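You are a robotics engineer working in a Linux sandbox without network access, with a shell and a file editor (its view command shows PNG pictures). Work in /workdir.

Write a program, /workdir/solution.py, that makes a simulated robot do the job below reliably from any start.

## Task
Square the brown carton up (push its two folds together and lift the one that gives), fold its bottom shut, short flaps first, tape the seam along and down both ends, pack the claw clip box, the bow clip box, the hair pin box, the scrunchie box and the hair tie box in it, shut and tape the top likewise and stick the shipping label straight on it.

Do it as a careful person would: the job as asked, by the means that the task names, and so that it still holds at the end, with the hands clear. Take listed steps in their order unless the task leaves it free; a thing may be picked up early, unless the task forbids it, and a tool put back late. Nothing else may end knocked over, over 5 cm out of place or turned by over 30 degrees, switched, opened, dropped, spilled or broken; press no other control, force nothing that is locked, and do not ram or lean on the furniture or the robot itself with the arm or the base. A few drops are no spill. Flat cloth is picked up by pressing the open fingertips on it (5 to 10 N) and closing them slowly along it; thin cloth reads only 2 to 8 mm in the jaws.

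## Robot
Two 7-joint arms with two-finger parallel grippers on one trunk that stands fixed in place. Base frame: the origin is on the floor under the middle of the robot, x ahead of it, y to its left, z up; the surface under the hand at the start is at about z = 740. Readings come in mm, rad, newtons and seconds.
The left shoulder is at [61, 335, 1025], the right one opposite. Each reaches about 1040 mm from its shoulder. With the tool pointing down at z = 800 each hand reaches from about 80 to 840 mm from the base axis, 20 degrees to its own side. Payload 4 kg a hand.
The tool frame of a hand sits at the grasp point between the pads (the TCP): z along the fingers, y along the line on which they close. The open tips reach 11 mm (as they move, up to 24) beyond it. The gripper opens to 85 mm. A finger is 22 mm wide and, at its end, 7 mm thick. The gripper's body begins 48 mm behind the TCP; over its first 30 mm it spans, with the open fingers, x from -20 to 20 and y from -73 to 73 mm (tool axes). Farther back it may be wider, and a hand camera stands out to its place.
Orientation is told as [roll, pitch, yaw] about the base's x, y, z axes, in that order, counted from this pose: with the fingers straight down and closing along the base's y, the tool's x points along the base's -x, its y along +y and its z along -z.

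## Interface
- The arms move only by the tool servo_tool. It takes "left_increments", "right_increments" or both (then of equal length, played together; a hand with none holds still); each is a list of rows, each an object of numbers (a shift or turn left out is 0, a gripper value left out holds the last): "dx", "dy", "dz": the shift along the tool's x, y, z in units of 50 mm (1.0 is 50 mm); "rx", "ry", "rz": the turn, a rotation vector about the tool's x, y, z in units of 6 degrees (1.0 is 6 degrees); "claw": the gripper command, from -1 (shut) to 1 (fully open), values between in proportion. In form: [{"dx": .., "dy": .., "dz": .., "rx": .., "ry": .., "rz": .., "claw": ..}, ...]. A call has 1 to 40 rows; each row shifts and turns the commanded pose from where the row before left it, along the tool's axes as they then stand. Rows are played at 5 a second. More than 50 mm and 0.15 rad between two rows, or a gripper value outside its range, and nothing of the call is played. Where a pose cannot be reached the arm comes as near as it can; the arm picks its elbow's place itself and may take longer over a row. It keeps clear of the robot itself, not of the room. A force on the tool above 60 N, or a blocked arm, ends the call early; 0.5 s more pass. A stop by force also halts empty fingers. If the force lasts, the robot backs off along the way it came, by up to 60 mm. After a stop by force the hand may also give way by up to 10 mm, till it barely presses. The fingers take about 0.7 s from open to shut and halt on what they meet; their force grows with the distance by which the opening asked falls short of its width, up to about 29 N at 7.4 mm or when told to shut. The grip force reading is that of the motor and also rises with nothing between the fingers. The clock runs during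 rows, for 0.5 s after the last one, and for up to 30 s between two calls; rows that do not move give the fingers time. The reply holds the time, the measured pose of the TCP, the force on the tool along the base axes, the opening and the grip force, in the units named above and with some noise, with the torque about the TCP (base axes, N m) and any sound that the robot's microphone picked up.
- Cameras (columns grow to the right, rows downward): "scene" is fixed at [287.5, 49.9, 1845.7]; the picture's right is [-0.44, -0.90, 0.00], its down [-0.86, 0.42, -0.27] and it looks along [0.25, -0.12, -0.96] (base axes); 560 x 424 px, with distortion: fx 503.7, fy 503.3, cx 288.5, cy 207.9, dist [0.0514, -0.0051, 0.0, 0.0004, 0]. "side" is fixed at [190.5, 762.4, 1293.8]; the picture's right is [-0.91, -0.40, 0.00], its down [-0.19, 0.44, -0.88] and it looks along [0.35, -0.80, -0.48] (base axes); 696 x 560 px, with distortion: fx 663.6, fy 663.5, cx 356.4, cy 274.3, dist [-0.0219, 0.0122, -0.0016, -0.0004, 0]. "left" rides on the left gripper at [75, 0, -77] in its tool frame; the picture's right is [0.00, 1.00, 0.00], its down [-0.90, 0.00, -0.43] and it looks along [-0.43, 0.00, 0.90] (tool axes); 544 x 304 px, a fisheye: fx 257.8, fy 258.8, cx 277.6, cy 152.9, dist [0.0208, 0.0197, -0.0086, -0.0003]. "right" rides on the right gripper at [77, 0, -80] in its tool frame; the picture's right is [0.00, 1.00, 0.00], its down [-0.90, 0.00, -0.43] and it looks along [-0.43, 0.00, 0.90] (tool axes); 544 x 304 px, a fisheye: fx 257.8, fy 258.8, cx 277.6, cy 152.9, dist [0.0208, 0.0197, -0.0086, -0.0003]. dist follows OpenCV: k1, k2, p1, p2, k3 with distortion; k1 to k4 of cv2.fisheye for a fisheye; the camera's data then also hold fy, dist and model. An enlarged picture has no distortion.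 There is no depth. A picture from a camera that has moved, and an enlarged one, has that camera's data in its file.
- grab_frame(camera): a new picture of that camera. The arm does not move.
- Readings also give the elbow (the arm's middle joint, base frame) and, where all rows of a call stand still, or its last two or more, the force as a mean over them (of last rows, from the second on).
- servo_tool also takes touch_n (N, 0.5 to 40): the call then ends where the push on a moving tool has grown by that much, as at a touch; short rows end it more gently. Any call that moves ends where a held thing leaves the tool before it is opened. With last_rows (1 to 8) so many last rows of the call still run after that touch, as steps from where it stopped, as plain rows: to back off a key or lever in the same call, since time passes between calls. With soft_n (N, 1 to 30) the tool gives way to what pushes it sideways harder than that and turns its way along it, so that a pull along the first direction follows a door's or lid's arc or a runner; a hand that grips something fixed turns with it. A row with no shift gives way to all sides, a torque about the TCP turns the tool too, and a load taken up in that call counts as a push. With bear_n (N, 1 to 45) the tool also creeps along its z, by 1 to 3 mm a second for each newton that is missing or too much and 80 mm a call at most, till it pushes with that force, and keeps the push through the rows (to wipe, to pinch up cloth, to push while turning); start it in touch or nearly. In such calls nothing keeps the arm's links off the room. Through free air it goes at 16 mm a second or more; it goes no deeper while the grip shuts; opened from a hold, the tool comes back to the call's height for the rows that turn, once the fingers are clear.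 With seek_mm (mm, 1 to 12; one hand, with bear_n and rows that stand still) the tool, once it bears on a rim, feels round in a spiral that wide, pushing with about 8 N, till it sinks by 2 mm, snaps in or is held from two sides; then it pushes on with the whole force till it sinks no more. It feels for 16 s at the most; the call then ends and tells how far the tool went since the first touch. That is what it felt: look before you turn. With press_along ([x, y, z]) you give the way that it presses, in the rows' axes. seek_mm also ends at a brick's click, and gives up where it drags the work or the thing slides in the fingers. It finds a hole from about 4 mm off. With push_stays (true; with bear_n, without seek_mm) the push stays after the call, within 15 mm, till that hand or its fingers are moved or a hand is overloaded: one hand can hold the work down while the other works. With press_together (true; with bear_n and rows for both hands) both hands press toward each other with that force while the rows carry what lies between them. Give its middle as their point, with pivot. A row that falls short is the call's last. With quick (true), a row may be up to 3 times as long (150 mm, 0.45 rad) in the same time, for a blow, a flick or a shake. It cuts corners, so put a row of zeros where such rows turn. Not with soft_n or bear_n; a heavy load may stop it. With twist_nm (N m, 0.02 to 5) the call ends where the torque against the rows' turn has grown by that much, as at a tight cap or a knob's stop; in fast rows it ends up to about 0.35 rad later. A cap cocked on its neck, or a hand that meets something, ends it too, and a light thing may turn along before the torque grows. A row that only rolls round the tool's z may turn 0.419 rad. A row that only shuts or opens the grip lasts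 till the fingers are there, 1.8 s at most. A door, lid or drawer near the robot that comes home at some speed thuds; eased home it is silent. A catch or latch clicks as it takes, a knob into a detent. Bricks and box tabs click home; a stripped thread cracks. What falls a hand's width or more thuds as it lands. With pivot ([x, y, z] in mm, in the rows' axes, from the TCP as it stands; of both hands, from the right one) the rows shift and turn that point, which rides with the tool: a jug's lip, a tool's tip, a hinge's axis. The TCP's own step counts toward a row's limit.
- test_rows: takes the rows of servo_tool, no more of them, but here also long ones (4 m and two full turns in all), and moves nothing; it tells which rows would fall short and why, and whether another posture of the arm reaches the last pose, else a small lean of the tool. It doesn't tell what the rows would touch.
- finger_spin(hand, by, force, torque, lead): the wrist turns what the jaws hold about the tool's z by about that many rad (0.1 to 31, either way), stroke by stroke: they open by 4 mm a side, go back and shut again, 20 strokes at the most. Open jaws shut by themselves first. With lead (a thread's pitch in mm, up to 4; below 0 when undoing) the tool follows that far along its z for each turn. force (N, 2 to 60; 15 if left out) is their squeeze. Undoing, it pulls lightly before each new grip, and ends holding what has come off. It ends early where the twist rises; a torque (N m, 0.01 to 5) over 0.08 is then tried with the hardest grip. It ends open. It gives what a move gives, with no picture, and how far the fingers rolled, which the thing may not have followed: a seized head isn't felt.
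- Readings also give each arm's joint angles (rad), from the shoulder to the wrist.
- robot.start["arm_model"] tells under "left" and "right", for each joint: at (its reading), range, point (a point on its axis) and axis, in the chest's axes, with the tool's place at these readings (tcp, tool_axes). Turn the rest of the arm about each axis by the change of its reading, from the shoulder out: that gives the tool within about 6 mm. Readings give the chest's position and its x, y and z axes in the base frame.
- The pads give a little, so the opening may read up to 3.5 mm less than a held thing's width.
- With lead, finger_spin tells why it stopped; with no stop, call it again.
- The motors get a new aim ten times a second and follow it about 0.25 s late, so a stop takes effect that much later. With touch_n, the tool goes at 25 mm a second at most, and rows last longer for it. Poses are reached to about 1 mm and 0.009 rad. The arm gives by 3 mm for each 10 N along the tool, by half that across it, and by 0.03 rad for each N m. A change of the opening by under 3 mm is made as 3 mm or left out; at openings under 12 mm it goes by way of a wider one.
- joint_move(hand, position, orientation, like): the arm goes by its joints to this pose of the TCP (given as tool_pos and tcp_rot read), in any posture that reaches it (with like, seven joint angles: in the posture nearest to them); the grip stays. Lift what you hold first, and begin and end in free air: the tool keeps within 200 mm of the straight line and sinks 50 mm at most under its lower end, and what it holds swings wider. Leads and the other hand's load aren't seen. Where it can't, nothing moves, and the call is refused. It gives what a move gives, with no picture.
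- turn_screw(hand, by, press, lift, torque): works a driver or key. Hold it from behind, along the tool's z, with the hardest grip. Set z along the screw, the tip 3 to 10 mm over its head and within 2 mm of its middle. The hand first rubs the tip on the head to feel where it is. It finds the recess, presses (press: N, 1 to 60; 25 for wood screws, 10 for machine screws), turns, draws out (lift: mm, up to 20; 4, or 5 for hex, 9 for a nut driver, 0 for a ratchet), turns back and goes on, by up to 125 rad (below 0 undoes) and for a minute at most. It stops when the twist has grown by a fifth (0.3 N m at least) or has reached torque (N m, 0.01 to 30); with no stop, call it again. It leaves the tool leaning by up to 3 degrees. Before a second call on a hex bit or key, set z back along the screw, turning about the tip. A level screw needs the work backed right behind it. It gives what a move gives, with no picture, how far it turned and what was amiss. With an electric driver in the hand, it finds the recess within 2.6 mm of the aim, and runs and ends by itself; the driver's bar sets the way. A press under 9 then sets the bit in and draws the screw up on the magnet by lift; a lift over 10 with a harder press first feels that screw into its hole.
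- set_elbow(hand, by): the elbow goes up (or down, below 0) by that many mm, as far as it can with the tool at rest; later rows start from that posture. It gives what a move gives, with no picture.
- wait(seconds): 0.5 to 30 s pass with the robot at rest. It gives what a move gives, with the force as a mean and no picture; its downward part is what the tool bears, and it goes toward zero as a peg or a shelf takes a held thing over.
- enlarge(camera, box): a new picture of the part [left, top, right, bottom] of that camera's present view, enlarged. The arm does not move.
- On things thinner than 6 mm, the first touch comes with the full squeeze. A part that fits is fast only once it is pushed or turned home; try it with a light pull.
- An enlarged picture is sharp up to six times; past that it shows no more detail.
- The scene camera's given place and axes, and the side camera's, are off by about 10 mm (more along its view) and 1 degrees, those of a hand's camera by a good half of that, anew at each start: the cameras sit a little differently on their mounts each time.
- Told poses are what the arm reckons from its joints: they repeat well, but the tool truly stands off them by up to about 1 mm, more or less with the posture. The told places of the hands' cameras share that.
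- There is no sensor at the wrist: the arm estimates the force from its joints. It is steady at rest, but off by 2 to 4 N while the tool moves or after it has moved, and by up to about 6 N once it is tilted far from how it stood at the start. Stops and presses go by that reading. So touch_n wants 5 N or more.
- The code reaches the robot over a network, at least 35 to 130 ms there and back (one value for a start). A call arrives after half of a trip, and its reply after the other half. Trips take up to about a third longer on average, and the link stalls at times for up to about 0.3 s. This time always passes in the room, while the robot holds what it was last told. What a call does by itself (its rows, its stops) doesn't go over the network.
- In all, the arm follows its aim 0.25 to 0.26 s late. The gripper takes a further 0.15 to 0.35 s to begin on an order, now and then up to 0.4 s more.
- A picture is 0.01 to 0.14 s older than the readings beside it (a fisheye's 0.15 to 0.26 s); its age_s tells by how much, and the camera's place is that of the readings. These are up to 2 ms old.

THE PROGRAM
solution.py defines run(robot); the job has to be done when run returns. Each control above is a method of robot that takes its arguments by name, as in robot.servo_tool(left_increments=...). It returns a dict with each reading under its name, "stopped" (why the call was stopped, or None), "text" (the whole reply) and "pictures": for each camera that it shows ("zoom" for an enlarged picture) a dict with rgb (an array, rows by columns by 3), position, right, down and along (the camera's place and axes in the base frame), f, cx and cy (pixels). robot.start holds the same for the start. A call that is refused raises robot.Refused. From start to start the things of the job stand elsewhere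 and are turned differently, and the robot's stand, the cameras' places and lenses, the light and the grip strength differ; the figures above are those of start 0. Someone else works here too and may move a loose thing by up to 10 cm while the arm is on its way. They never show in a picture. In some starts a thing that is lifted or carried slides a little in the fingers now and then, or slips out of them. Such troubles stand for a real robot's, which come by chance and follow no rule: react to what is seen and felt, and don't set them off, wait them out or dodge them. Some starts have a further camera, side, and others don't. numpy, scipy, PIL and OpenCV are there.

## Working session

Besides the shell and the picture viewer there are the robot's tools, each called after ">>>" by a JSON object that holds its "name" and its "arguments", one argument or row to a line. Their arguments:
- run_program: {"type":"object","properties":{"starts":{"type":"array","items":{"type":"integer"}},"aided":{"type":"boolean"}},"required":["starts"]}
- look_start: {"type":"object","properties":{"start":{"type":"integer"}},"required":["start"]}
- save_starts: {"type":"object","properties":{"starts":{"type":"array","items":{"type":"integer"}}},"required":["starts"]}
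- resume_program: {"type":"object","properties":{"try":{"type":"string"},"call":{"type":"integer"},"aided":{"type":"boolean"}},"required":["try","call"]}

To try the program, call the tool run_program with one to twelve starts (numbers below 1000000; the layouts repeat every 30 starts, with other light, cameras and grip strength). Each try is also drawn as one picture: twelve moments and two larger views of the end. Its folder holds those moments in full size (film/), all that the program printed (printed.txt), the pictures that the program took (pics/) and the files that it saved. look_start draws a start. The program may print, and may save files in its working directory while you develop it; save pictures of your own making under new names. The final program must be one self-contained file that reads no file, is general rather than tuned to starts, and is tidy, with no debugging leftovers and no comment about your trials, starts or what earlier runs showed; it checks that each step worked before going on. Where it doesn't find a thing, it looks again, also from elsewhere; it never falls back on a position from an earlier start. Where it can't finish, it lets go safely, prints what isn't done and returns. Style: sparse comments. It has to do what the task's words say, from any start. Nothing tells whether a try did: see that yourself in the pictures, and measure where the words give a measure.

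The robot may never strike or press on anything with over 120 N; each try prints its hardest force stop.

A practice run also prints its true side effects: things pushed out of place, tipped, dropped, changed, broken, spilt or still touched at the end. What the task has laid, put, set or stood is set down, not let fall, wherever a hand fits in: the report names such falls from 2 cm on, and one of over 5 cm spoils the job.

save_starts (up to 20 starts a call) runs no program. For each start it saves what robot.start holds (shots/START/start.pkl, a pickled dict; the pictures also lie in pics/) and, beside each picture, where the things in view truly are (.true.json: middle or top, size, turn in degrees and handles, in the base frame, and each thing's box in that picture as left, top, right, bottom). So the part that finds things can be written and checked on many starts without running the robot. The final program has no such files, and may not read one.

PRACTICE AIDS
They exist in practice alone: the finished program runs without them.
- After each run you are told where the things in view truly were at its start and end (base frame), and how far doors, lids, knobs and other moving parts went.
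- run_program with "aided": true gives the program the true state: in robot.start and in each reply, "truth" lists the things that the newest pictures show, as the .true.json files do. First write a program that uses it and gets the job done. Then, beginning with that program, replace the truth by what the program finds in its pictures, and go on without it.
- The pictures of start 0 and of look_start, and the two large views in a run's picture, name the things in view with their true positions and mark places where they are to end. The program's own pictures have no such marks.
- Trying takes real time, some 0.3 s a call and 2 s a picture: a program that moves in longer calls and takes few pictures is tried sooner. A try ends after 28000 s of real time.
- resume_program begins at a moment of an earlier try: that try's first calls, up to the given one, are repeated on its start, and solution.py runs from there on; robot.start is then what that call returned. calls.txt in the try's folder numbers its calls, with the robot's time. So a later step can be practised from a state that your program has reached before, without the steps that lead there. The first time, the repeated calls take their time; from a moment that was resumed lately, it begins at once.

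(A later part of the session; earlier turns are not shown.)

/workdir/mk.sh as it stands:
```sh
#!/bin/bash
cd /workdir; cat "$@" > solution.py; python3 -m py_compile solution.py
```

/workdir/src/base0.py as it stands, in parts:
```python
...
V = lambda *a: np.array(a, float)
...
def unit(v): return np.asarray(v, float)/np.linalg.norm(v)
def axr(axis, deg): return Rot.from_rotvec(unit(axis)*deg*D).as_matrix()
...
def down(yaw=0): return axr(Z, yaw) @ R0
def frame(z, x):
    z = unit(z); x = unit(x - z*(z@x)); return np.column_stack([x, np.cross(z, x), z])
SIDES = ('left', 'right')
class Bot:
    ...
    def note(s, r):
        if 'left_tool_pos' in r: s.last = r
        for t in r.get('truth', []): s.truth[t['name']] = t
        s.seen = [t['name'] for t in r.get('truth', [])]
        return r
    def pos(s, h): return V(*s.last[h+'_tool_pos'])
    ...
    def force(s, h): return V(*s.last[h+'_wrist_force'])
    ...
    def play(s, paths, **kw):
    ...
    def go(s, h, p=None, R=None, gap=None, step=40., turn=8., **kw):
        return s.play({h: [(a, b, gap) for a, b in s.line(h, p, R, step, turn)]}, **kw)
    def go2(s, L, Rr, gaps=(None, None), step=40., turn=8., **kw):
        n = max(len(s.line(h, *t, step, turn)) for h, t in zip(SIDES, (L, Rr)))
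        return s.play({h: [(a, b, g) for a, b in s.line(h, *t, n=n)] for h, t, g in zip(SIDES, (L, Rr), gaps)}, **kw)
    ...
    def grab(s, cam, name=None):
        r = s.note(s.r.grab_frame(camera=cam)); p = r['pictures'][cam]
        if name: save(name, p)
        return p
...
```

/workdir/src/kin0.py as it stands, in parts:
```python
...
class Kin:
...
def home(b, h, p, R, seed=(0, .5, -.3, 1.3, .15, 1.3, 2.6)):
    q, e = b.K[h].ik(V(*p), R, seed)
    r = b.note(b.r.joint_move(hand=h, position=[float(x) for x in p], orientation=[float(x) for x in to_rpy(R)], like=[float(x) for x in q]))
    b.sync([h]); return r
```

View /workdir/tmp/m.png

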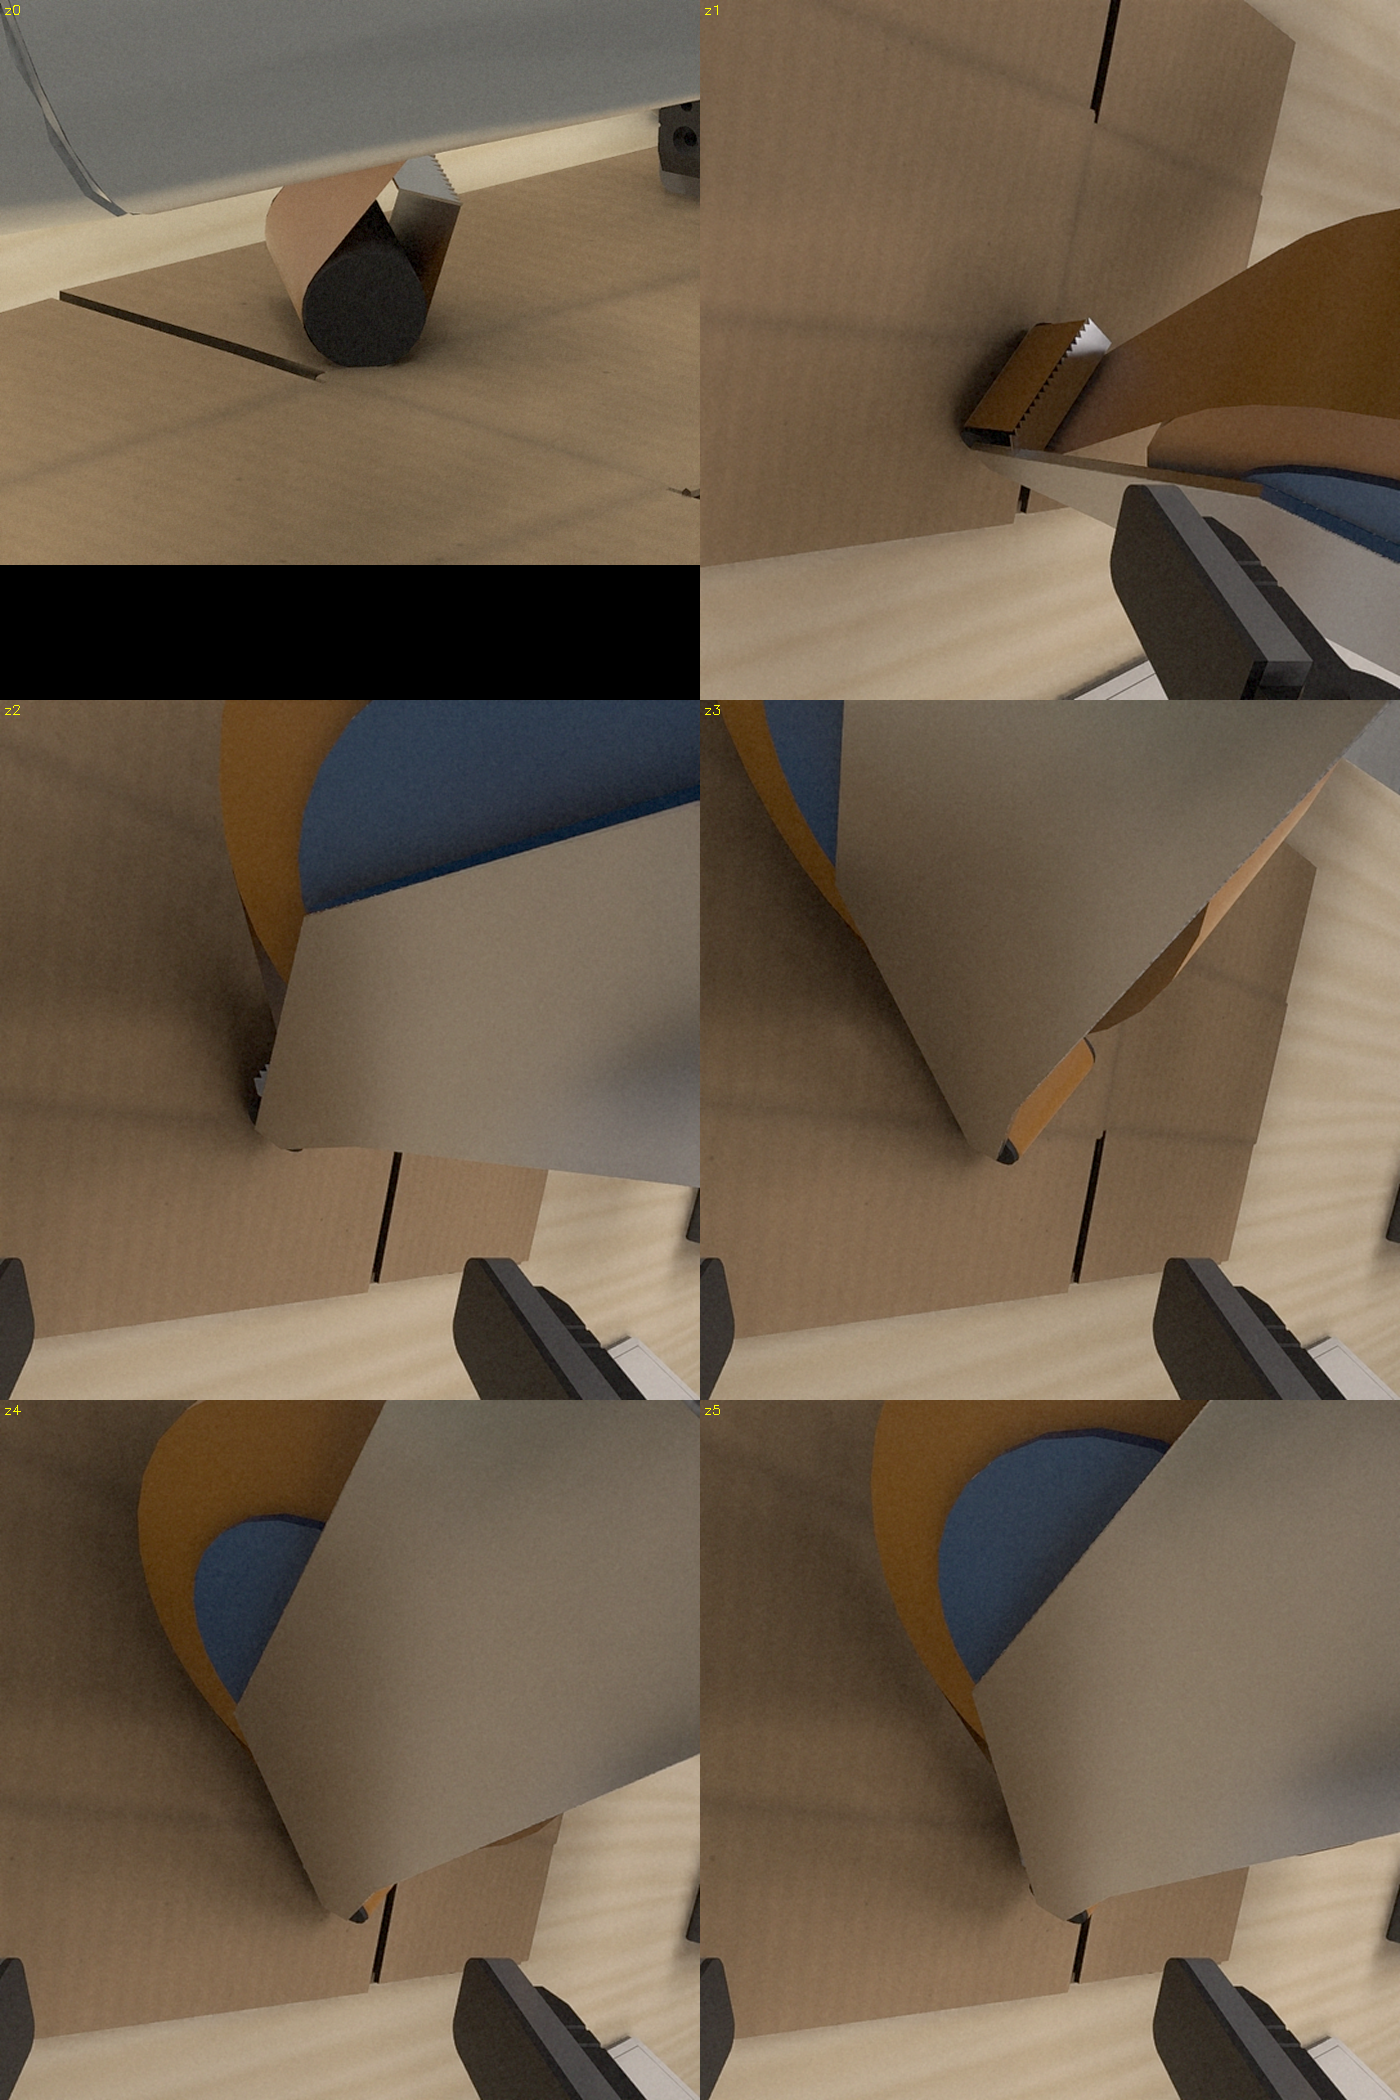

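```bash
cd /workdir
cat runs/008_start7/printed.txt | cut -c1-150; echo; cat runs/009_start7/printed.txt | cut -c1-150; ls runs/009_start7; cat exp/e2.py
```

```text
[469.  56. 740.] [481.1 163.5 767.2] [ 442.9 -205.7  794.5]
FL 11 7 FR 11 0 lw 13.7 tilt 0 c [2.  0.2 2. ]
FL 8 3 FR 7 1 lw 10.3 tilt 1 c [2.  0.2 4. ]
L t=67.8 L p[484.1 180.4 761. ] err[ 0.7 -0.6 -1.2] F[0.7 3.  2. ] gap 0.0 R p[ 442.9 -208.1  794.7] err[0.6 1.  0.8] F[-1.9 -6.3  0.6] gap 0.0
sign
FL 12 2 FR 16 2 lw 9.6 tilt 1 c [-5.1  0.5  5. ]
sign
sign
sign
sign
sign
sign
sign
sign
sign
sign
sign
sign
sign
sign
sign
to 45 FL 14 1 FR 16 10 lw 45.9 tilt 1 c [-6.1  0.4  4. ]
    FL 13 1 FR 15 9 lw 45.9 tilt 1 c [-5.1  0.5  4. ]
sign
sign
sign
sign
sign
sign
sign
sign
back 10 FL 12 2 FR 13 4 lw 11.1 tilt 2 c [-5.1  0.5  5. ]
    FL 12 2 FR 13 4 lw 10.8 tilt 2 c [-5.1  0.5  5. ]
sign
sign
sign
sign
sign
sign
sign
sign
sign
sign
sign
sign
sign
sign
sign
sign
sign
sign
sign
sign
sign
sign
sign
sign
sign
sign
sign
sign
sign
sign
sign
sign
sign
to 90 FL 3 -0 FR 3 6 lw 99.3 tilt 2 c [ 6.2 -1.4  6. ]
    FL 2 -0 FR 3 6 lw 99.4 tilt 2 c [ 6.2 -1.4  6. ]
sign
sign
sign
sign
sign
sign
sign
sign
sign
sign
sign
sign
sign
back 30 FL 8 3 FR 15 10 lw 32.2 tilt 2 c [-4.1  0.6  5. ]
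    FL 8 3 FR 15 10 lw 32.3 tilt 2 c [-4.1  0.6  5. ]
sign
sign
sign
sign
sign
sign
sign
sign
sign
sign
sign
sign
sign
sign
sign
sign
sign
sign
sign
sign
sign
sign
sign
sign
sign
sign
sign
sign
sign
sign
sign
sign
sign
to 110 FL 4 0 FR 7 -0 lw 131.2 tilt 4 c [36.2 -0.2 14. ]
    FL 3 0 FR 7 -0 lw 131.9 tilt 4 c [38.3 -1.  15. ]
sign
sign
sign
sign
sign
sign
sign
sign
sign
sign
sign
sign
sign
back 50 FL -1 -0 FR 0 1 lw 76.3 tilt 0 c [29.3 -0.9  2. ]
    FL -1 -0 FR 0 1 lw 76.3 tilt 0 c [29.3 -0.9  2. ]
sign
sign
sign
sign
sign
sign
sign
sign
sign
sign
sign
sign
sign
sign
sign
sign
sign
sign
sign
sign
sign
sign
sign
sign
sign
sign
sign
sign
sign
sign
sign
sign
sign
to 130 FL 28 -6 FR 42 39 lw 135.0 tilt 7 c [16.5  5.8 14. ]
    FL 29 -6 FR 41 39 lw 135.0 tilt 7 c [15.4  6.6 14. ]
sign
sign
sign
sign
sign
sign
sign
sign
sign
sign
sign
sign
sign
back 70 FL 1 1 FR -1 4 lw 123.7 tilt 0 c [132.7  -0.1   2. ]
    FL 0 1 FR -1 4 lw 123.8 tilt 0 c [132.7  -0.1   2. ]
    FL 1 1 FR -1 3 lw 124.0 tilt 0 c [133.7  -0.    2. ]

[469.  56. 740.] [481.1 163.5 767.2] [ 442.9 -205.7  794.5]
FL 11 7 FR 11 0 lw 13.7 tilt 0 c [2.  0.2 2. ]
FL 8 3 FR 7 1 lw 10.3 tilt 1 c [2.  0.2 4. ]
L t=67.8 L p[483.9 182.6 761. ] err[ 0.1 -2.3 -1.2] F[0.1 0.3 1.3] gap 0.0 R p[ 442.8 -206.7  794.7] err[0.5 2.4 0.8] F[-1.3 -4.9 -0.7] gap 0.0
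FL 10 1 FR 14 3 lw 6.6 tilt 1 c [-7.1  0.3  5. ]
to 90 FL 1 0 FR 3 1 lw 95.9 tilt 0 c [ 4.2 -1.6  3. ]
    FL 1 1 FR 2 1 lw 96.0 tilt 1 c [ 4.2 -1.6  3. ]
back 75 FL 2 1 FR -0 2 lw 82.2 tilt 0 c [ 3.1 -0.7  2. ]
back 60 FL 1 1 FR 0 1 lw 67.9 tilt 0 c [ 2.1 -0.8  2. ]
back 45 FL 1 2 FR -1 0 lw 54.7 tilt 0 c [ 1.1 -0.9  2. ]
back 30 FL 2 3 FR 5 5 lw 39.8 tilt 0 c [-2.  -0.2  2. ]
back 15 FL 5 5 FR 7 3 lw 24.2 tilt 0 c [-5.  -0.5  2. ]
    FL 5 4 FR 7 3 lw 24.1 tilt 0 c [-5.  -0.5  2. ]
to 110 FL 1 2 FR 4 2 lw 99.4 tilt 3 c [ 6.2 -1.4  7. ]
    FL 1 2 FR 4 2 lw 99.4 tilt 3 c [ 6.2 -1.4  7. ]
back 95 FL 1 3 FR 0 0 lw 82.7 tilt 4 c [ 3.2 -1.7  9. ]
back 80 FL 1 2 FR 0 0 lw 44.7 tilt 0 c [ 2.2 -1.8  2. ]
back 65 FL 1 2 FR -2 1 lw 44.7 tilt 0 c [ 2.2 -1.8  2. ]
back 50 FL 1 1 FR -0 2 lw 44.7 tilt 0 c [ 2.2 -1.8  2. ]
back 35 FL 1 2 FR 0 1 lw 44.7 tilt 0 c [ 2.2 -1.8  2. ]
    FL 1 2 FR -0 1 lw 44.7 tilt 0 c [ 2.2 -1.8  2. ]
to 125 FL 1 1 FR 1 2 lw 44.7 tilt 0 c [ 2.2 -1.8  2. ]
    FL 1 2 FR 1 2 lw 44.7 tilt 0 c [ 2.2 -1.8  2. ]
back 110 FL -0 1 FR -1 0 lw 44.7 tilt 0 c [ 2.2 -1.8  2. ]
back 95 FL -0 1 FR -2 0 lw 44.7 tilt 0 c [ 2.2 -1.8  2. ]
back 80 FL -0 1 FR 1 1 lw 44.7 tilt 0 c [ 2.2 -1.8  2. ]
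back 65 FL -0 2 FR -0 1 lw 44.7 tilt 0 c [ 2.2 -1.8  2. ]
back 50 FL -0 2 FR -0 2 lw 44.7 tilt 0 c [ 2.2 -1.8  2. ]
    FL -0 2 FR -0 2 lw 44.7 tilt 0 c [ 2.2 -1.8  2. ]
    FL -0 2 FR -0 2 lw 44.7 tilt 0 c [ 2.2 -1.8  2. ]
calls.txt
film
film.png
pics
printed.txt
r110.pkl
r110.png
r125.pkl
r125.png
r90.pkl
r90.png
s.pkl
s.png
s110.pkl
s110.png
s125.pkl
s125.png
s90.pkl
s90.png
solution.py
def run(robot):
    b = Bot(robot)
    t = b.truth['brown carton']; c = V(*t['centre']); c[2] = 740; a = t['yaw']*D
    u = V(np.cos(a), np.sin(a), 0); v = np.cross(Z, u); yaw = t['yaw']+90
    tcp = lambda tip, R: tip-R[:, 2]*24
    lf = c-105*u; rf = c+252*u
    def st():
        T = b.truth
        return 'FL %.0f %.0f FR %.0f %.0f lw %.1f tilt %s z %s' % (-b.force('left')@u, b.force('left')[2], b.force('right')@u, b.force('right')[2], T['brown carton left wall']['now'], T['brown carton']['tilt'], T['brown carton']['centre'][2])
    RL = down(yaw); RR = down(yaw)
    b.go2((tcp(lf-20*u+80*Z, RL), RL), (tcp(rf+14*u+80*Z, RR), RR), gaps=(0, 0))
    b.grab('scene')
    for s in (5, 9, 13, 17):
        b.go2((tcp(lf-14*u+12*Z, RL), RL), (tcp(rf+14*u+12*Z, RR), RR))
        b.go2((tcp(lf-14*u+1.5*Z, RL), RL), (tcp(rf+14*u+1.5*Z, RR), RR), step=4); b.show('low')
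        b.go2((b.p['left']+(7+s)*u, None), (b.p['right']-(7+s)*u, None), step=3); print(s, st())
        b.note(robot.wait(seconds=2)); print(' wait', st())
        p0 = b.p['right'].copy(); done = False
        for th in (4, 8, 12, 16, 20, 25, 30):
            q = p0+147*((np.cos(th*D*.65)-1)*u+np.sin(th*D)*Z)
            b.go('right', q, step=6); print(' th', th, st())
            if b.truth['brown carton left wall']['now'] > 6: done = True; break
        if done: break
        b.go('right', p0, step=8)
        b.go2((b.p['left']-(7+s)*u, None), (b.p['right']+(7+s)*u, None), step=6)
    b.show('end'); b.grab('left', 'l'); b.grab('right', 'r')
```

```bash
cd /workdir && cat runs/007_start7/printed.txt | grep -v sign | cut -c1-120 | tail -32; python3 - <<'E'
import json,glob
for s in range(30):
    T={}
    for f in glob.glob(f'/workdir/shots/{s}/pics/*.true.json'):
        d=json.load(open(f))
        for t in (d if isinstance(d,list) else d.get('things',d)): T[t['name']]=t
    g=lambda n: (' %4d %4d %4d'%(*T[n]['centre'][:2],T[n]['yaw']) if n in T else ' '*15)
    print('%2d'%s,'|'.join(g(n) for n in ('brown carton','blue tape gun','label feeder','shipping label','white order tray','carton leaflet')), T.get('carton leaflet',{}).get('size',''))
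E
```

```text
 th 12 FL 15 -0 FR 16 -1 lw 2.0 tilt 4 z 750.0
 th 16 FL 15 -0 FR 17 -0 lw 2.0 tilt 6 z 753.0
 th 20 FL 15 0 FR 17 1 lw 2.0 tilt 8 z 756.0
 th 25 FL 15 0 FR 17 2 lw 2.0 tilt 10 z 759.0
 th 30 FL 16 0 FR 17 3 lw 2.0 tilt 12 z 763.0
low t=20.8 L p[482.  166.9 765.7] err[ 0.6 -0.4  0.2] F[-0.2 -1.5  0.4] gap 0.0 R p[ 441.3 -215.8  764.6] err[ 0.1 -0.3 
9 FL 19 4 FR 22 4 lw 2.0 tilt 0 z 742.0
 wait FL 19 4 FR 22 4 lw 2.0 tilt 0 z 742.0
 th 4 FL 19 4 FR 20 -1 lw 2.0 tilt 1 z 744.0
 th 8 FL 20 4 FR 20 -1 lw 2.0 tilt 3 z 747.0
 th 12 FL 19 4 FR 20 -0 lw 2.0 tilt 5 z 750.0
 th 16 FL 20 4 FR 21 2 lw 2.1 tilt 6 z 753.0
 th 20 FL 20 4 FR 20 1 lw 2.1 tilt 8 z 756.0
 th 25 FL 21 4 FR 20 2 lw 2.0 tilt 10 z 760.0
 th 30 FL 21 5 FR 20 1 lw 2.0 tilt 12 z 763.0
low t=38.2 L p[481.7 166.5 765.4] err[ 0.3 -0.8 -0.1] F[-1.4 -1.8 -0.4] gap 0.0 R p[ 441.6 -214.7  764.7] err[ 0.4  0.8 
13 FL 23 4 FR 29 7 lw 2.0 tilt 0 z 742.0
 wait FL 24 4 FR 29 7 lw 2.0 tilt 0 z 742.0
 th 4 FL 25 6 FR 26 -2 lw 2.0 tilt 1 z 744.0
 th 8 FL 25 6 FR 26 -0 lw 2.0 tilt 3 z 747.0
 th 12 FL 25 6 FR 27 0 lw 2.1 tilt 5 z 750.0
 th 16 FL 25 6 FR 27 1 lw 2.1 tilt 6 z 753.0
 th 20 FL 25 6 FR 27 2 lw 2.1 tilt 8 z 756.0
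 th 25 FL 25 6 FR 27 2 lw 2.0 tilt 10 z 760.0
 th 30 FL 25 6 FR 24 5 lw 2.0 tilt 12 z 763.0
low t=55.9 L p[481.5 166.2 765.4] err[ 0.1 -1.1 -0.1] F[-2.7  1.5  1. ] gap 0.0 R p[ 441.7 -214.1  764.9] err[ 0.5  1.4 
17 FL 29 4 FR 36 6 lw 2.0 tilt 0 z 742.0
 wait FL 29 5 FR 36 6 lw 2.0 tilt 0 z 742.0
 th 4 FL 29 4 FR 34 -0 lw 2.0 tilt 1 z 744.0
 th 8 FL 30 4 FR 33 1 lw 2.1 tilt 3 z 747.0
 th 12 FL 32 8 FR 33 5 lw 13.7 tilt 0 z 742.0
end t=63.8 L p[481.2 163.5 767.1] err[ 2.3 20.   1.6] F[ 0.9 31.7  8. ] gap 0.0 R p[ 442.9 -205.8  794.6] err[ -0.9 -15.
 0   535  -16 -103|  596  210   -3|               |  596  381 -107|  556 -439  156|                
 1   383  -13  -76|               |               |  467  376 -100|  474 -456   41|  733  -28  -77 [420.0, 193.0, 265.0]
 2   441  -56 -131|               |               |  471  407 -112|  472 -408   56|                
 3   474  -54  -96|  484  188    1|               |  509  334  -81|  416 -428   75|                
 4   532    1 -103|  533  207    0|               |  600  380 -110|               |                
 5   537   28  -95|  533  298    0|               |  524  439  -74|  502 -373   -1|                
 6   460    4  -62|  440  233    4|               |  502  393  -65|  539 -430   45|                
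 7   469   49  -96|               |               |  531  478  -97|  506 -358 -173|                
 8   546  103 -104|               |               |  541  439  -91|  479 -328  -35|                
 9   488    5  -91|  449  284   -2|               |  480  457 -100|  574 -393  -11|  764   65  -97 [420.0, 193.0, 265.0]
10   471   47  -99|  486  242    0|               |  502  423 -105|  539 -403   76|                
11                |  616  334   -1|               |  651  509 -104|               |                
12   541  -48  -82|  534  199    0|               |  614  347  -97|  536 -472  -97|                
13   440   16  -98|  483  261  -15|               |  477  453 -103|  582 -356 -165|  776   54  -86 [420.0, 193.0, 265.0]
14   505   66 -123|  532  293   -3|               |  534  466  -80|               |                
15   444  -99 -100|               |               |  437  361  -93|  402 -503   41|  713 -112  -94 [420.0, 193.0, 265.0]
16   525   92  -81|  500  301   -1|               |  555  476 -110|  466 -368   11|                
17   470   13  -84|               |               |  484  403  -94|               |                
18   616   81 -127|  551  283   -1|               |  604  439  -98|  532 -372   86|                
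19   600   -1  -74|  577  221    1|               |  606  362  -84|  596 -466 -173|                
20   600 -110  -93|               |               |  632  326  -64|  599 -507  109|                
21   444  -20  -58|               |               |  451  472  -84|  404 -398  138|  742   70  -82 [420.0, 193.0, 265.0]
22   523  -22  -88|  515  177   -1|               |  577  378 -125|  480 -401   84|                
23   500  -21  -98|  531  182   -3|               |  552  383 -122|  558 -489 -176|                
24   476   91 -109|  538  341   -2|               |  541  519 -108|               |  816  149  -88 [420.0, 193.0, 265.0]
25   538  -64  -62|  568  135    0|  608  281 -102|  575  288 -102|               |                
26   562  -38  -87|  524  205    1|               |  607  346  -74|  497 -522   54|                
27   395  -72  -80|  417  138   -3|               |  436  317 -117|               |                
28   463   78 -111|  458  332    1|               |  487  503 -102|  417 -314    8|                
29   569  -12  -81|  522  239    1|               |  608  419  -95|  518 -406  175|                
```

```bash
cd /workdir && cat > src/mv0.py <<'E'
TABLE = 740.
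LONG, SHORT, HIGH, FLAP = 207., 147., 88., 73.
def reach(gap): return 24.3-57*(1-np.sqrt(1-(gap/114-.103)**2))
def at_tip(tip, R, gap=0.): return tip-R[:, 2]*reach(gap), R
def flat(v): return unit(V(v[0], v[1], 0))
def heading(deg): return V(np.cos(deg*D), np.sin(deg*D), 0)
def lean(n, r, g):
    """fingers point along n, the hand stands back along r by g degrees; the camera is on the outer side"""
    return frame(n*np.cos(g*D)-r*np.sin(g*D), -n*np.sin(g*D)-r*np.cos(g*D))
def side_pose(point, n, r, g, gap):
    R = lean(n, r, g); return point-R[:, 2]*reach(gap)+R[:, 0]*10, R
def state(b, tag=''):
    b.grab('scene'); T = b.truth; s = tag+' t=%.0f' % b.last['t']
    for h in SIDES: s += ' %s%s' % (h[0], np.round(b.force(h)).astype(int))
    s += ' '+' '.join(''.join(w[0] for w in n.split()[2:])+'=%.0f' % t['now'] for n, t in sorted(T.items()) if 'now' in t and n in b.seen)
    c = T['brown carton']; s += ' | c%s yaw %s tilt %s' % (c['centre'], c['yaw'], c['tilt'])
    print(s)
def pop(b, lf, u):
    v = np.cross(Z, u); R = frame(-Z, -v); rf = lf+357*u
    b.go2(at_tip(lf-20*u+90*Z, R), at_tip(rf+16*u+90*Z, R), gaps=(0, 0))
    b.go2(at_tip(lf-14*u+12*Z, R), at_tip(rf+14*u+12*Z, R))
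    b.go2(at_tip(lf-14*u+1.5*Z, R), at_tip(rf+14*u+1.5*Z, R), step=4)
    load = 17.
    def poses(th):
        k = np.interp(th, (25, 50), (1, 0)); d = (LONG+3+SHORT*np.cos(th*D))*u+SHORT*np.sin(th*D)*Z
        be = np.degrees(np.arctan2(d[2], d @ u))*np.interp(th, (15, 50), (0, 1))
        Rr = axr(v, -be) @ R; n = axr(v, -be) @ u; RL = axr(v, -np.interp(th, (40, 90), (0, 38))) @ R
        over = np.interp(th, (0, 25, 50), (3.5, 3.5, 12))
        return (at_tip(lf+(k*load+(1-k)*2-7)*u+np.interp(th, (40, 90), (1.5, 5.5))*Z, RL),
                at_tip(lf+d+5*Z+n*(7-k*load-(1-k)*2)+Rr[:, 2]*over, Rr))
    def follow(ths):
        P = [poses(t) for t in ths]; return b.play({h: [p[i] for p in P] for i, h in enumerate(SIDES)})
    b.go2(*poses(0), step=3); state(b, 'load')
    follow(np.arange(2, 25, 2)); state(b, '24')
    follow(np.arange(26, 51, 2)); state(b, '50')
    follow(np.arange(53, 96, 3)); state(b, '95')
    follow(np.arange(91, 46, -4)); state(b, '47')
    b.go2((b.p['left']-15*u+5*Z, None), (b.p['right']+40*u-10*Z, None), step=8); state(b, 'free')
def overbend(b, lf, u, th0):
    v = np.cross(Z, u); R = frame(-Z, -v)
    RL = lean(v, Z, 57); tip = lf+155*u-(HIGH/2+FLAP-12)*v
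    b.go('left', b.p['left']+170*Z, R, gap=70)
    b.go('left', *at_tip(tip-70*v+170*Z, RL, 70)); b.go('left', *at_tip(tip-45*v+35*Z, RL, 70)); b.go('left', *at_tip(tip+18*Z, RL, 70), step=15)
    b.go('left', *at_tip(tip+(3.5+6-5)*Z, RL, 70), step=4); state(b, 'hold')
    def pose(th):
        s = SHORT-20; w = u*np.cos(th*D)+Z*np.sin(th*D)
        x = max(SHORT*np.cos(th*D), s*np.cos(th*D))
        return at_tip(lf+(LONG+x+9)*u+(s*np.sin(th*D)+3)*Z, R)
    b.go('right', *pose(th0-12), step=15)
    b.play({'right': [pose(t) for t in np.arange(th0-8, 133, 4)]}); state(b, 'over')
    b.play({'right': [pose(t) for t in np.arange(128, 60, -5)]}); state(b, 'back')
    b.go2((b.p['left']+8*Z, None), (b.p['right']+30*u, None), step=8)
    b.go('left', b.p['left']-60*v+30*Z); state(b, 'free')
def tip_over(b, c, u, c1, u1, rho=40, g=52, gap=70):
    """carry the carton (middle c) to c1 while it turns by a quarter, the near side going up"""
    yaw = np.degrees(np.arctan2(np.cross(u, u1)[2], u @ u1))
    def poses(c, k, half):
        w = axr(Z, yaw*k) @ u; r = axr(w, rho-90*k) @ Z
        return [side_pose(c-s*w*half, s*w, r, g, gap) for s in (1, -1)]
    b.go2(*poses(c+170*Z, 0, 150), gaps=(gap, gap)); b.go2(*poses(c, 0, 140))
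    b.go2(*poses(c, 0, 115), step=10); b.go2(*poses(c, 0, 99), step=3); state(b, 'squeeze')
    top = TABLE+160
    W = [poses(c+(top-c[2])*k*Z, 0, 99) for k in np.linspace(0, 1, 7)[1:]]
    W += [poses(V(*(c+(c1-c)*k)[:2], top), k, 99) for k in np.linspace(0, 1, 19)[1:]]
    b.play({h: [p[i] for p in W] for i, h in enumerate(SIDES)}); state(b, 'air')
    b.go2(*poses(c1+8*Z, 1, 99), step=15); b.go2(*poses(c1-1*Z, 1, 99), step=3); state(b, 'down')
    b.go2(*poses(c1, 1, 108), step=3); b.go2(*poses(c1, 1, 140), step=12); state(b, 'open')
    b.go2(*poses(c1+140*Z, 1, 150))
E
cat > exp/e6.py <<'E'
def run(robot):
    b = Bot(robot); b.K = {h: Kin(robot.start, h) for h in SIDES}
    t = b.truth['brown carton']; c = V(*t['centre'][:2], TABLE); u = heading(t['yaw']); lf = c-105*u
    home(b, 'right', (480, -260, 1000), down(0))
    pop(b, lf, u)
    t = b.truth['brown carton']; c = V(*t['centre'][:2], TABLE); u = heading(t['yaw']); lf = c-105*u
    overbend(b, lf, u, b.truth['brown carton left wall']['now'])
    t = b.truth['brown carton']; c = V(*t['centre'][:2], TABLE); u = heading(t['yaw']); th = b.truth['brown carton left wall']['now']
    b.go2((b.p['left']+200*Z, None), (b.p['right']+120*Z, None))
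    c = c+u*SHORT/2*np.cos(th*D)+Z*75
    tip_over(b, c, u, V(480, -20, TABLE+FLAP+HIGH/2), -Y)
    state(b, 'end'); b.grab('scene', 'sc'); b.grab('side', 'si'); b.grab('left', 'l'); b.grab('right', 'r')
    for n in b.truth:
        if 'carton' in n: print(b.truth[n])
E
./mk.sh src/base0.py src/kin0.py src/mv0.py exp/e6.py
```

```text
(no output)
```

>>> {"name": "run_program", "arguments": {
  "starts": [7],
  "aided": true
}}

```text
start 7: the program crashed; ended at 76 s after 37 calls; force stops 0; side effects: none; picture: runs/015_start7/film.png
truly, at the start (base frame, mm): brown carton middle [469.0, 49.0, 742.0], turned -96.0 degrees; claw clip box middle [562.0, -418.0, 761.0], turned -171.0 degrees; brown carton inside top [430.0, 54.0, 818.0], turned -96.0 degrees; bow clip box middle [464.0, -428.0, 757.0], turned -176.0 degrees; hair pin box middle [557.0, -350.0, 754.0], turned -175.0 degrees; scrunchie box middle [446.0, -326.0, 761.0], turned -169.0 degrees; hair tie box middle [548.0, -287.0, 758.0], turned -172.0 degrees; shipping label middle [531.0, 478.0, 815.0], turned -97.0 degrees; white order tray middle [506.0, -358.0, 747.0], turned -173.0 degrees; brown carton left wall middle [472.0, 79.0, 748.0], turned to 2.0 degrees (shut 90.0, open 0.0); brown carton left bottom flap middle [393.0, 88.0, 748.0], turned to 0.0 degrees (shut 90.0, open 0.0); brown carton front bottom flap middle [386.0, 59.0, 742.0], turned to 0.0 degrees (shut 90.0, open 0.0); brown carton left top flap middle [552.0, 70.0, 748.0], turned to 0.0 degrees (shut 90.0, open 0.0); brown carton front top flap middle [552.0, 40.0, 742.0], turned to 0.0 degrees (shut 90.0, open 0.0); brown carton back wall middle [452.0, -100.0, 751.0], turned to 178.0 degrees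 (shut 90.0, open 0.0); brown carton back bottom flap middle [369.0, -90.0, 751.0], turned to 0.0 degrees (shut 90.0, open 0.0)
truly, at the end (base frame, mm): brown carton middle [474.0, 69.0, 742.0], turned -91.0 degrees; claw clip box middle [562.0, -418.0, 761.0], turned -171.0 degrees; brown carton inside top [435.0, 69.0, 819.0], turned -91.0 degrees; bow clip box middle [464.0, -428.0, 757.0], turned -176.0 degrees; hair pin box middle [557.0, -350.0, 754.0], turned -175.0 degrees; scrunchie box middle [446.0, -326.0, 761.0], turned -169.0 degrees; hair tie box middle [548.0, -287.0, 758.0], turned -172.0 degrees; shipping label middle [531.0, 478.0, 815.0], turned -97.0 degrees; brown carton left wall middle [475.0, 137.0, 809.0], turned to 59.4 degrees (shut 90.0, open 0.0); brown carton back wall middle [473.0, -7.0, 875.0], turned to 120.6 degrees (shut 90.0, open 0.0); brown carton left bottom flap middle [395.0, 138.0, 809.0], turned to 0.0 degrees (shut 90.0, open 0.0); brown carton right wall middle [472.0, -76.0, 807.0], turned to 59.4 degrees (shut 90.0, open 0.0); brown carton back bottom flap middle [389.0, -6.0, 873.0], turned to 3.0 degrees (shut 90.0, open 0.0); brown carton back top flap middle [557.0, -9.0, 875.0], turned to 0.0 degrees (shut 90.0, open 0.0); brown carton right bottom flap middle [392.0, -76.0, 807.0], turned to -1.5 degrees (shut 90.0, open 0.0); brown carton left top flap middle [555.0, 136.0, 809.0], turned to 0.0 degrees (shut 90.0, open 0.0)
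truly, parts that move: brown carton left wall turns from 90 (shut) to 0 (open) degrees: 2 at the start, 2 to 98.8 on the way, 59.4 at the end; brown carton left bottom flap turns from 90 (shut) to 0 (open) degrees: 0 at the start, 0 to 0 on the way, 0 at the end; brown carton front bottom flap turns from 90 (shut) to 0 (open) degrees: 0 at the start, -0.1 to 0 on the way, -0 at the end; brown carton left top flap turns from 90 (shut) to 0 (open) degrees: 0 at the start, 0 to 0 on the way, 0 at the end; brown carton front top flap turns from 90 (shut) to 0 (open) degrees: 0 at the start, 0 to 0.2 on the way, 0.2 at the end; brown carton back wall turns from 90 (shut) to 0 (open) degrees: 178 at the start, 56.6 to 178 on the way, 120.6 at the end; brown carton back bottom flap turns from 90 (shut) to 0 (open) degrees: 0 at the start, 0 to 3 on the way, 3 at the end; brown carton right top flap turns from 90 (shut) to 0 (open) degrees: -0 at the start, -0 to 0.2 on the way, 0.2 at the end
 ltf=0 lw=48 rbf=-0 rtf=0 rw=48 | c[468.0, 47.0, 746.0] yaw -96.0 tilt 2
95 t=33 l[ 0  0 -1] r[-1  0 24] bbf=0 btf=0 bw=81 lbf=0 ltf=0 lw=99 rtf=0 rw=99 | c[468.0, 47.0, 750.0] yaw -96.0 tilt 5
47 t=36 l[-2 15 -1] r[ -4 -13  15] btf=0 bw=135 lbf=0 ltf=0 lw=45 rbf=-0 rtf=0 rw=45 | c[468.0, 48.0, 744.0] yaw -96.0 tilt 1
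free t=38 l[-2 -1  0] r[-2  2  1] bw=142 lbf=0 ltf=0 lw=38 rbf=-0 rtf=0 rw=38 | c[468.0, 47.0, 742.0] yaw -97.0 tilt 0
hold t=47 l[-1 -1  8] r[-2  0  0] bbf=0 btf=0 bw=142 fbf=-0 lbf=0 rbf=-0 rtf=0 rw=38 | c[468.0, 47.0, 742.0] yaw -96.0 tilt 0
over t=54 l[-3  2 12] r[-1 -3  2] bbf=3 btf=0 bw=57 fbf=-0 ftf=0 rbf=-7 rtf=0 rw=123 | c[475.0, 70.0, 742.0] yaw -91.0 tilt 0
back t=58 l[-3  2 11] r[-1  1  1] bbf=3 btf=0 bw=120 fbf=-0 lbf=0 rbf=-2 rtf=0 rw=60 | c[475.0, 70.0, 742.0] yaw -91.0 tilt 0
free t=60 l[1 1 1] r[-1  0 -1] bbf=3 btf=0 bw=121 fbf=-0 lbf=0 rbf=-2 rtf=0 rw=59 | c[474.0, 69.0, 742.0] yaw -91.0 tilt 0
   stopped: stopped in row 14 (right hand): the arm was blocked (upper arm on something
   stopped: stopped in row 2 (right hand): the arm was blocked (upper arm on something 
   stopped: stopped in row 3 (right hand): the arm was blocked (upper arm on something 
   stopped: stopped in row 8 (right hand): the arm was blocked (upper arm on something 
squeeze t=76 l[-1 -1  1] r[-1 -1  1] bbf=3 btf=0 bw=121 lbf=0 ltf=0 lw=59 rbf=-2 rw=59 | c[474.0, 69.0, 742.0] yaw -91.0 tilt 0
Traceback (most recent call last):
  File "solution.py", line 238, in run
    tip_over(b, c, u, V(480, -20, TABLE+FLAP+HIGH/2), -Y)
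    ~~~~~~~~^^^^^^^^^^^^^^^^^^^^^^^^^^^^^^^^^^^^^^^^^^^^^
  File "solution.py", line 224, in tip_over
    b.play({h: [p[i] for p in W] for i, h in enumerate(SIDES)}); state(b, 'air')
    ~~~~~~^^^^^^^^^^^^^^^^^^^^^^^^^^^^^^^^^^^^^^^^^^^^^^^^^^^^^
  File "solution.py", line 50, in play
    r = s.note(s.r.servo_tool(**{h+'_increments': s.rows(h, p) for h, p in part.items()}, **kw))
               ~~~~~~~~~~~~~~^^^^^^^^^^^^^^^^^^^^^^^^^^^^^^^^^^^^^^^^^^^^^^^^^^^^^^^^^^^^^^^^^^
Refused: row 1 steps farther than a row can; nothing moved
```

```bash
cd /workdir/runs/015_start7 && head -5 printed.txt | cut -c1-200; cat calls.txt | tr '\n' ';' | sed 's/servo_tool/S/g;s/grab_frame/G/g'
```

```text
load t=23 l[ 3 32  5] r[ -3 -33   6] btf=0 bw=178 lbf=0 ltf=0 lw=2 rbf=-0 rtf=-0 rw=2 | c[469.0, 48.0, 745.0] yaw -96.0 tilt 2
24 t=26 l[ 3 32  1] r[ -6 -32   9] btf=0 bw=155 lbf=0 ltf=0 lw=25 rbf=-0 rtf=0 rw=25 | c[468.0, 47.0, 744.0] yaw -96.0 tilt 1
50 t=29 l[ 1 12  0] r[ -4 -15  12] btf=0 bw=132 lbf=0 ltf=0 lw=48 rbf=-0 rtf=0 rw=48 | c[468.0, 47.0, 746.0] yaw -96.0 tilt 2
95 t=33 l[ 0  0 -1] r[-1  0 24] bbf=0 btf=0 bw=81 lbf=0 ltf=0 lw=99 rtf=0 rw=99 | c[468.0, 47.0, 750.0] yaw -96.0 tilt 5
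47 t=36 l[-2 15 -1] r[ -4 -13  15] btf=0 bw=135 lbf=0 ltf=0 lw=45 rbf=-0 rtf=0 rw=45 | c[468.0, 48.0, 744.0] yaw -96.0 tilt 1
1 16.6 s joint_move;2 18.3 s S;3 19.3 s S;4 20.5 s S;5 22.9 s S;6 22.9 s G;7 25.9 s S;8 26.2 s G;9 29.4 s S;10 29.4 s G;11 33.1 s S;12 33.2 s G;13 36.2 s S;14 36.3 s G;15 38.3 s S;16 38.4 s G;17 40.1 s S;18 42.4 s S;19 43.8 s S;20 45.2 s S;21 46.7 s S;22 46.8 s G;23 48.4 s S;24 54.2 s S;25 54.3 s G;26 57.7 s S;27 57.8 s G;28 59.2 s S;29 60.4 s S;30 60.4 s G;31 62.2 s S;32 69.8 s S;33 71.5 s S;34 73.4 s S;35 76.2 s S;36 76.3 s G;
```

View /workdir/runs/015_start7/film.png

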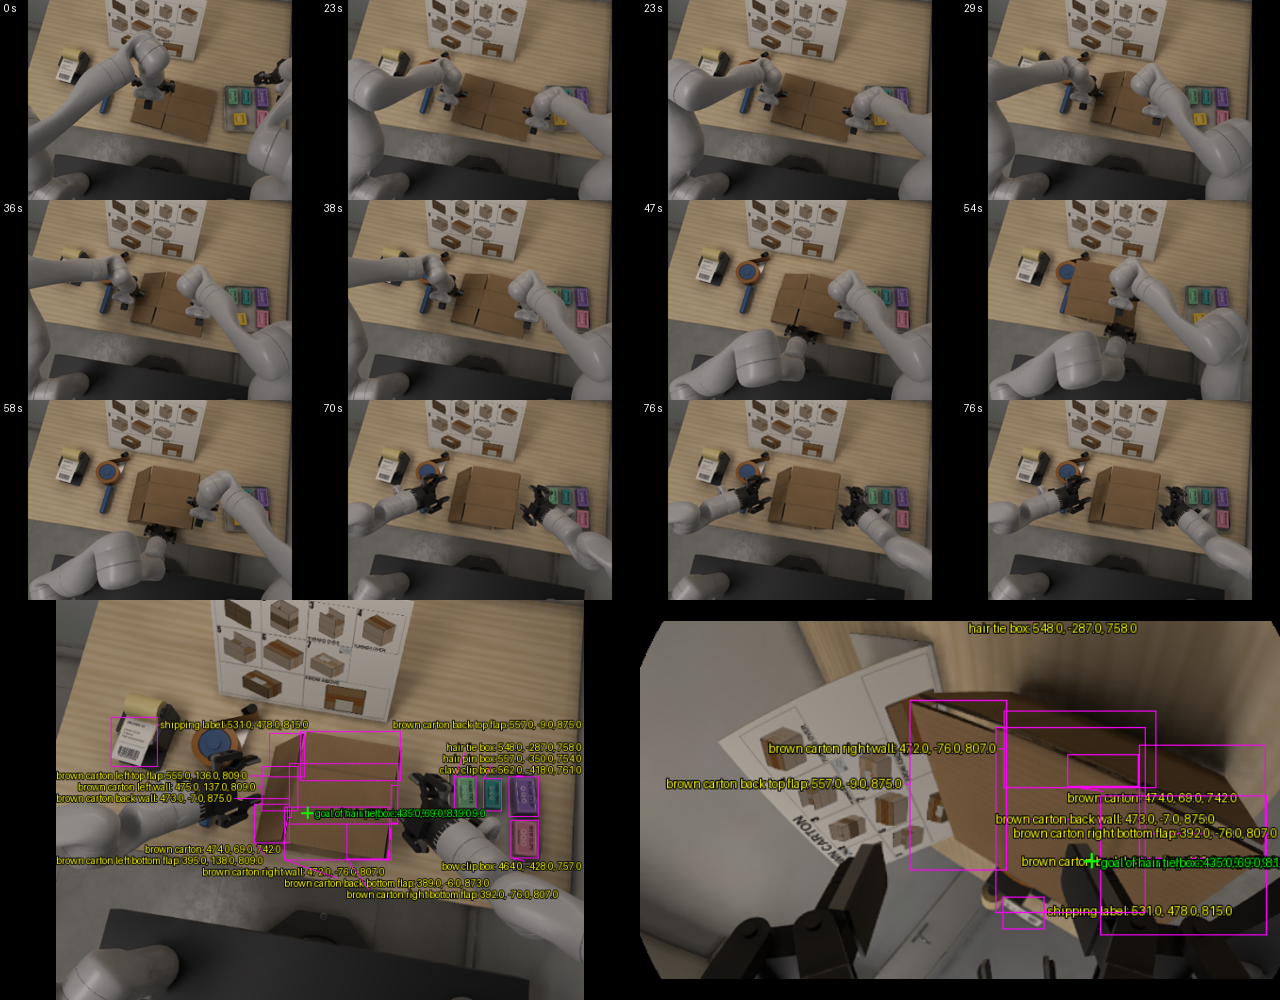

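```bash
cd /workdir && python3 - <<'E'
import re
s=open('src/mv0.py').read()
s=s.replace("*np.interp(th, (15, 50), (0, 1))","*np.interp(th, (15, 50), (0, .6))").replace("follow(np.arange(53, 96, 3))","follow(np.arange(53, 93, 3))").replace("np.arange(91, 46, -4)","np.arange(88, 46, -4)")
s=s.replace("tip = lf+155*u-","tip = lf+105*u-")
s=s.replace("state(b, 'over')\n","state(b, 'over')\n    b.note(b.r.wait(seconds=HOLD)); state(b, 'held')\n")
s=s.replace("np.arange(th0-8, 133, 4)","np.arange(th0-8, 130, 4).tolist()+[131]")
open('src/mv0.py','w').write(s)
E
cat > exp/e6b.py <<'E'
HOLD = 0.5
def run(robot):
    global HOLD
    b = Bot(robot); b.K = {h: Kin(robot.start, h) for h in SIDES}
    for k in range(3):
        b.grab('scene')
        t = b.truth['brown carton']; c = V(*t['centre'][:2], TABLE); u = heading(t['yaw']); lf = c-105*u
        overbend(b, lf, u, b.truth['brown carton left wall']['now'])
        b.note(robot.wait(seconds=10)); state(b, 'rest')
        print(b.last['left_elbow'], b.last['right_elbow'])
        if k == 1: HOLD = 15
    for h in SIDES:
        r = b.note(robot.set_elbow(hand=h, by=300)); print(r['t'], r[h+'_elbow'], r[h+'_joint angles'], b.pos(h)-b.p[h], r['text'].split('\n')[-1])
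E
./mk.sh src/base0.py src/kin0.py src/mv0.py exp/e6b.py
```

```text
(no output)
```

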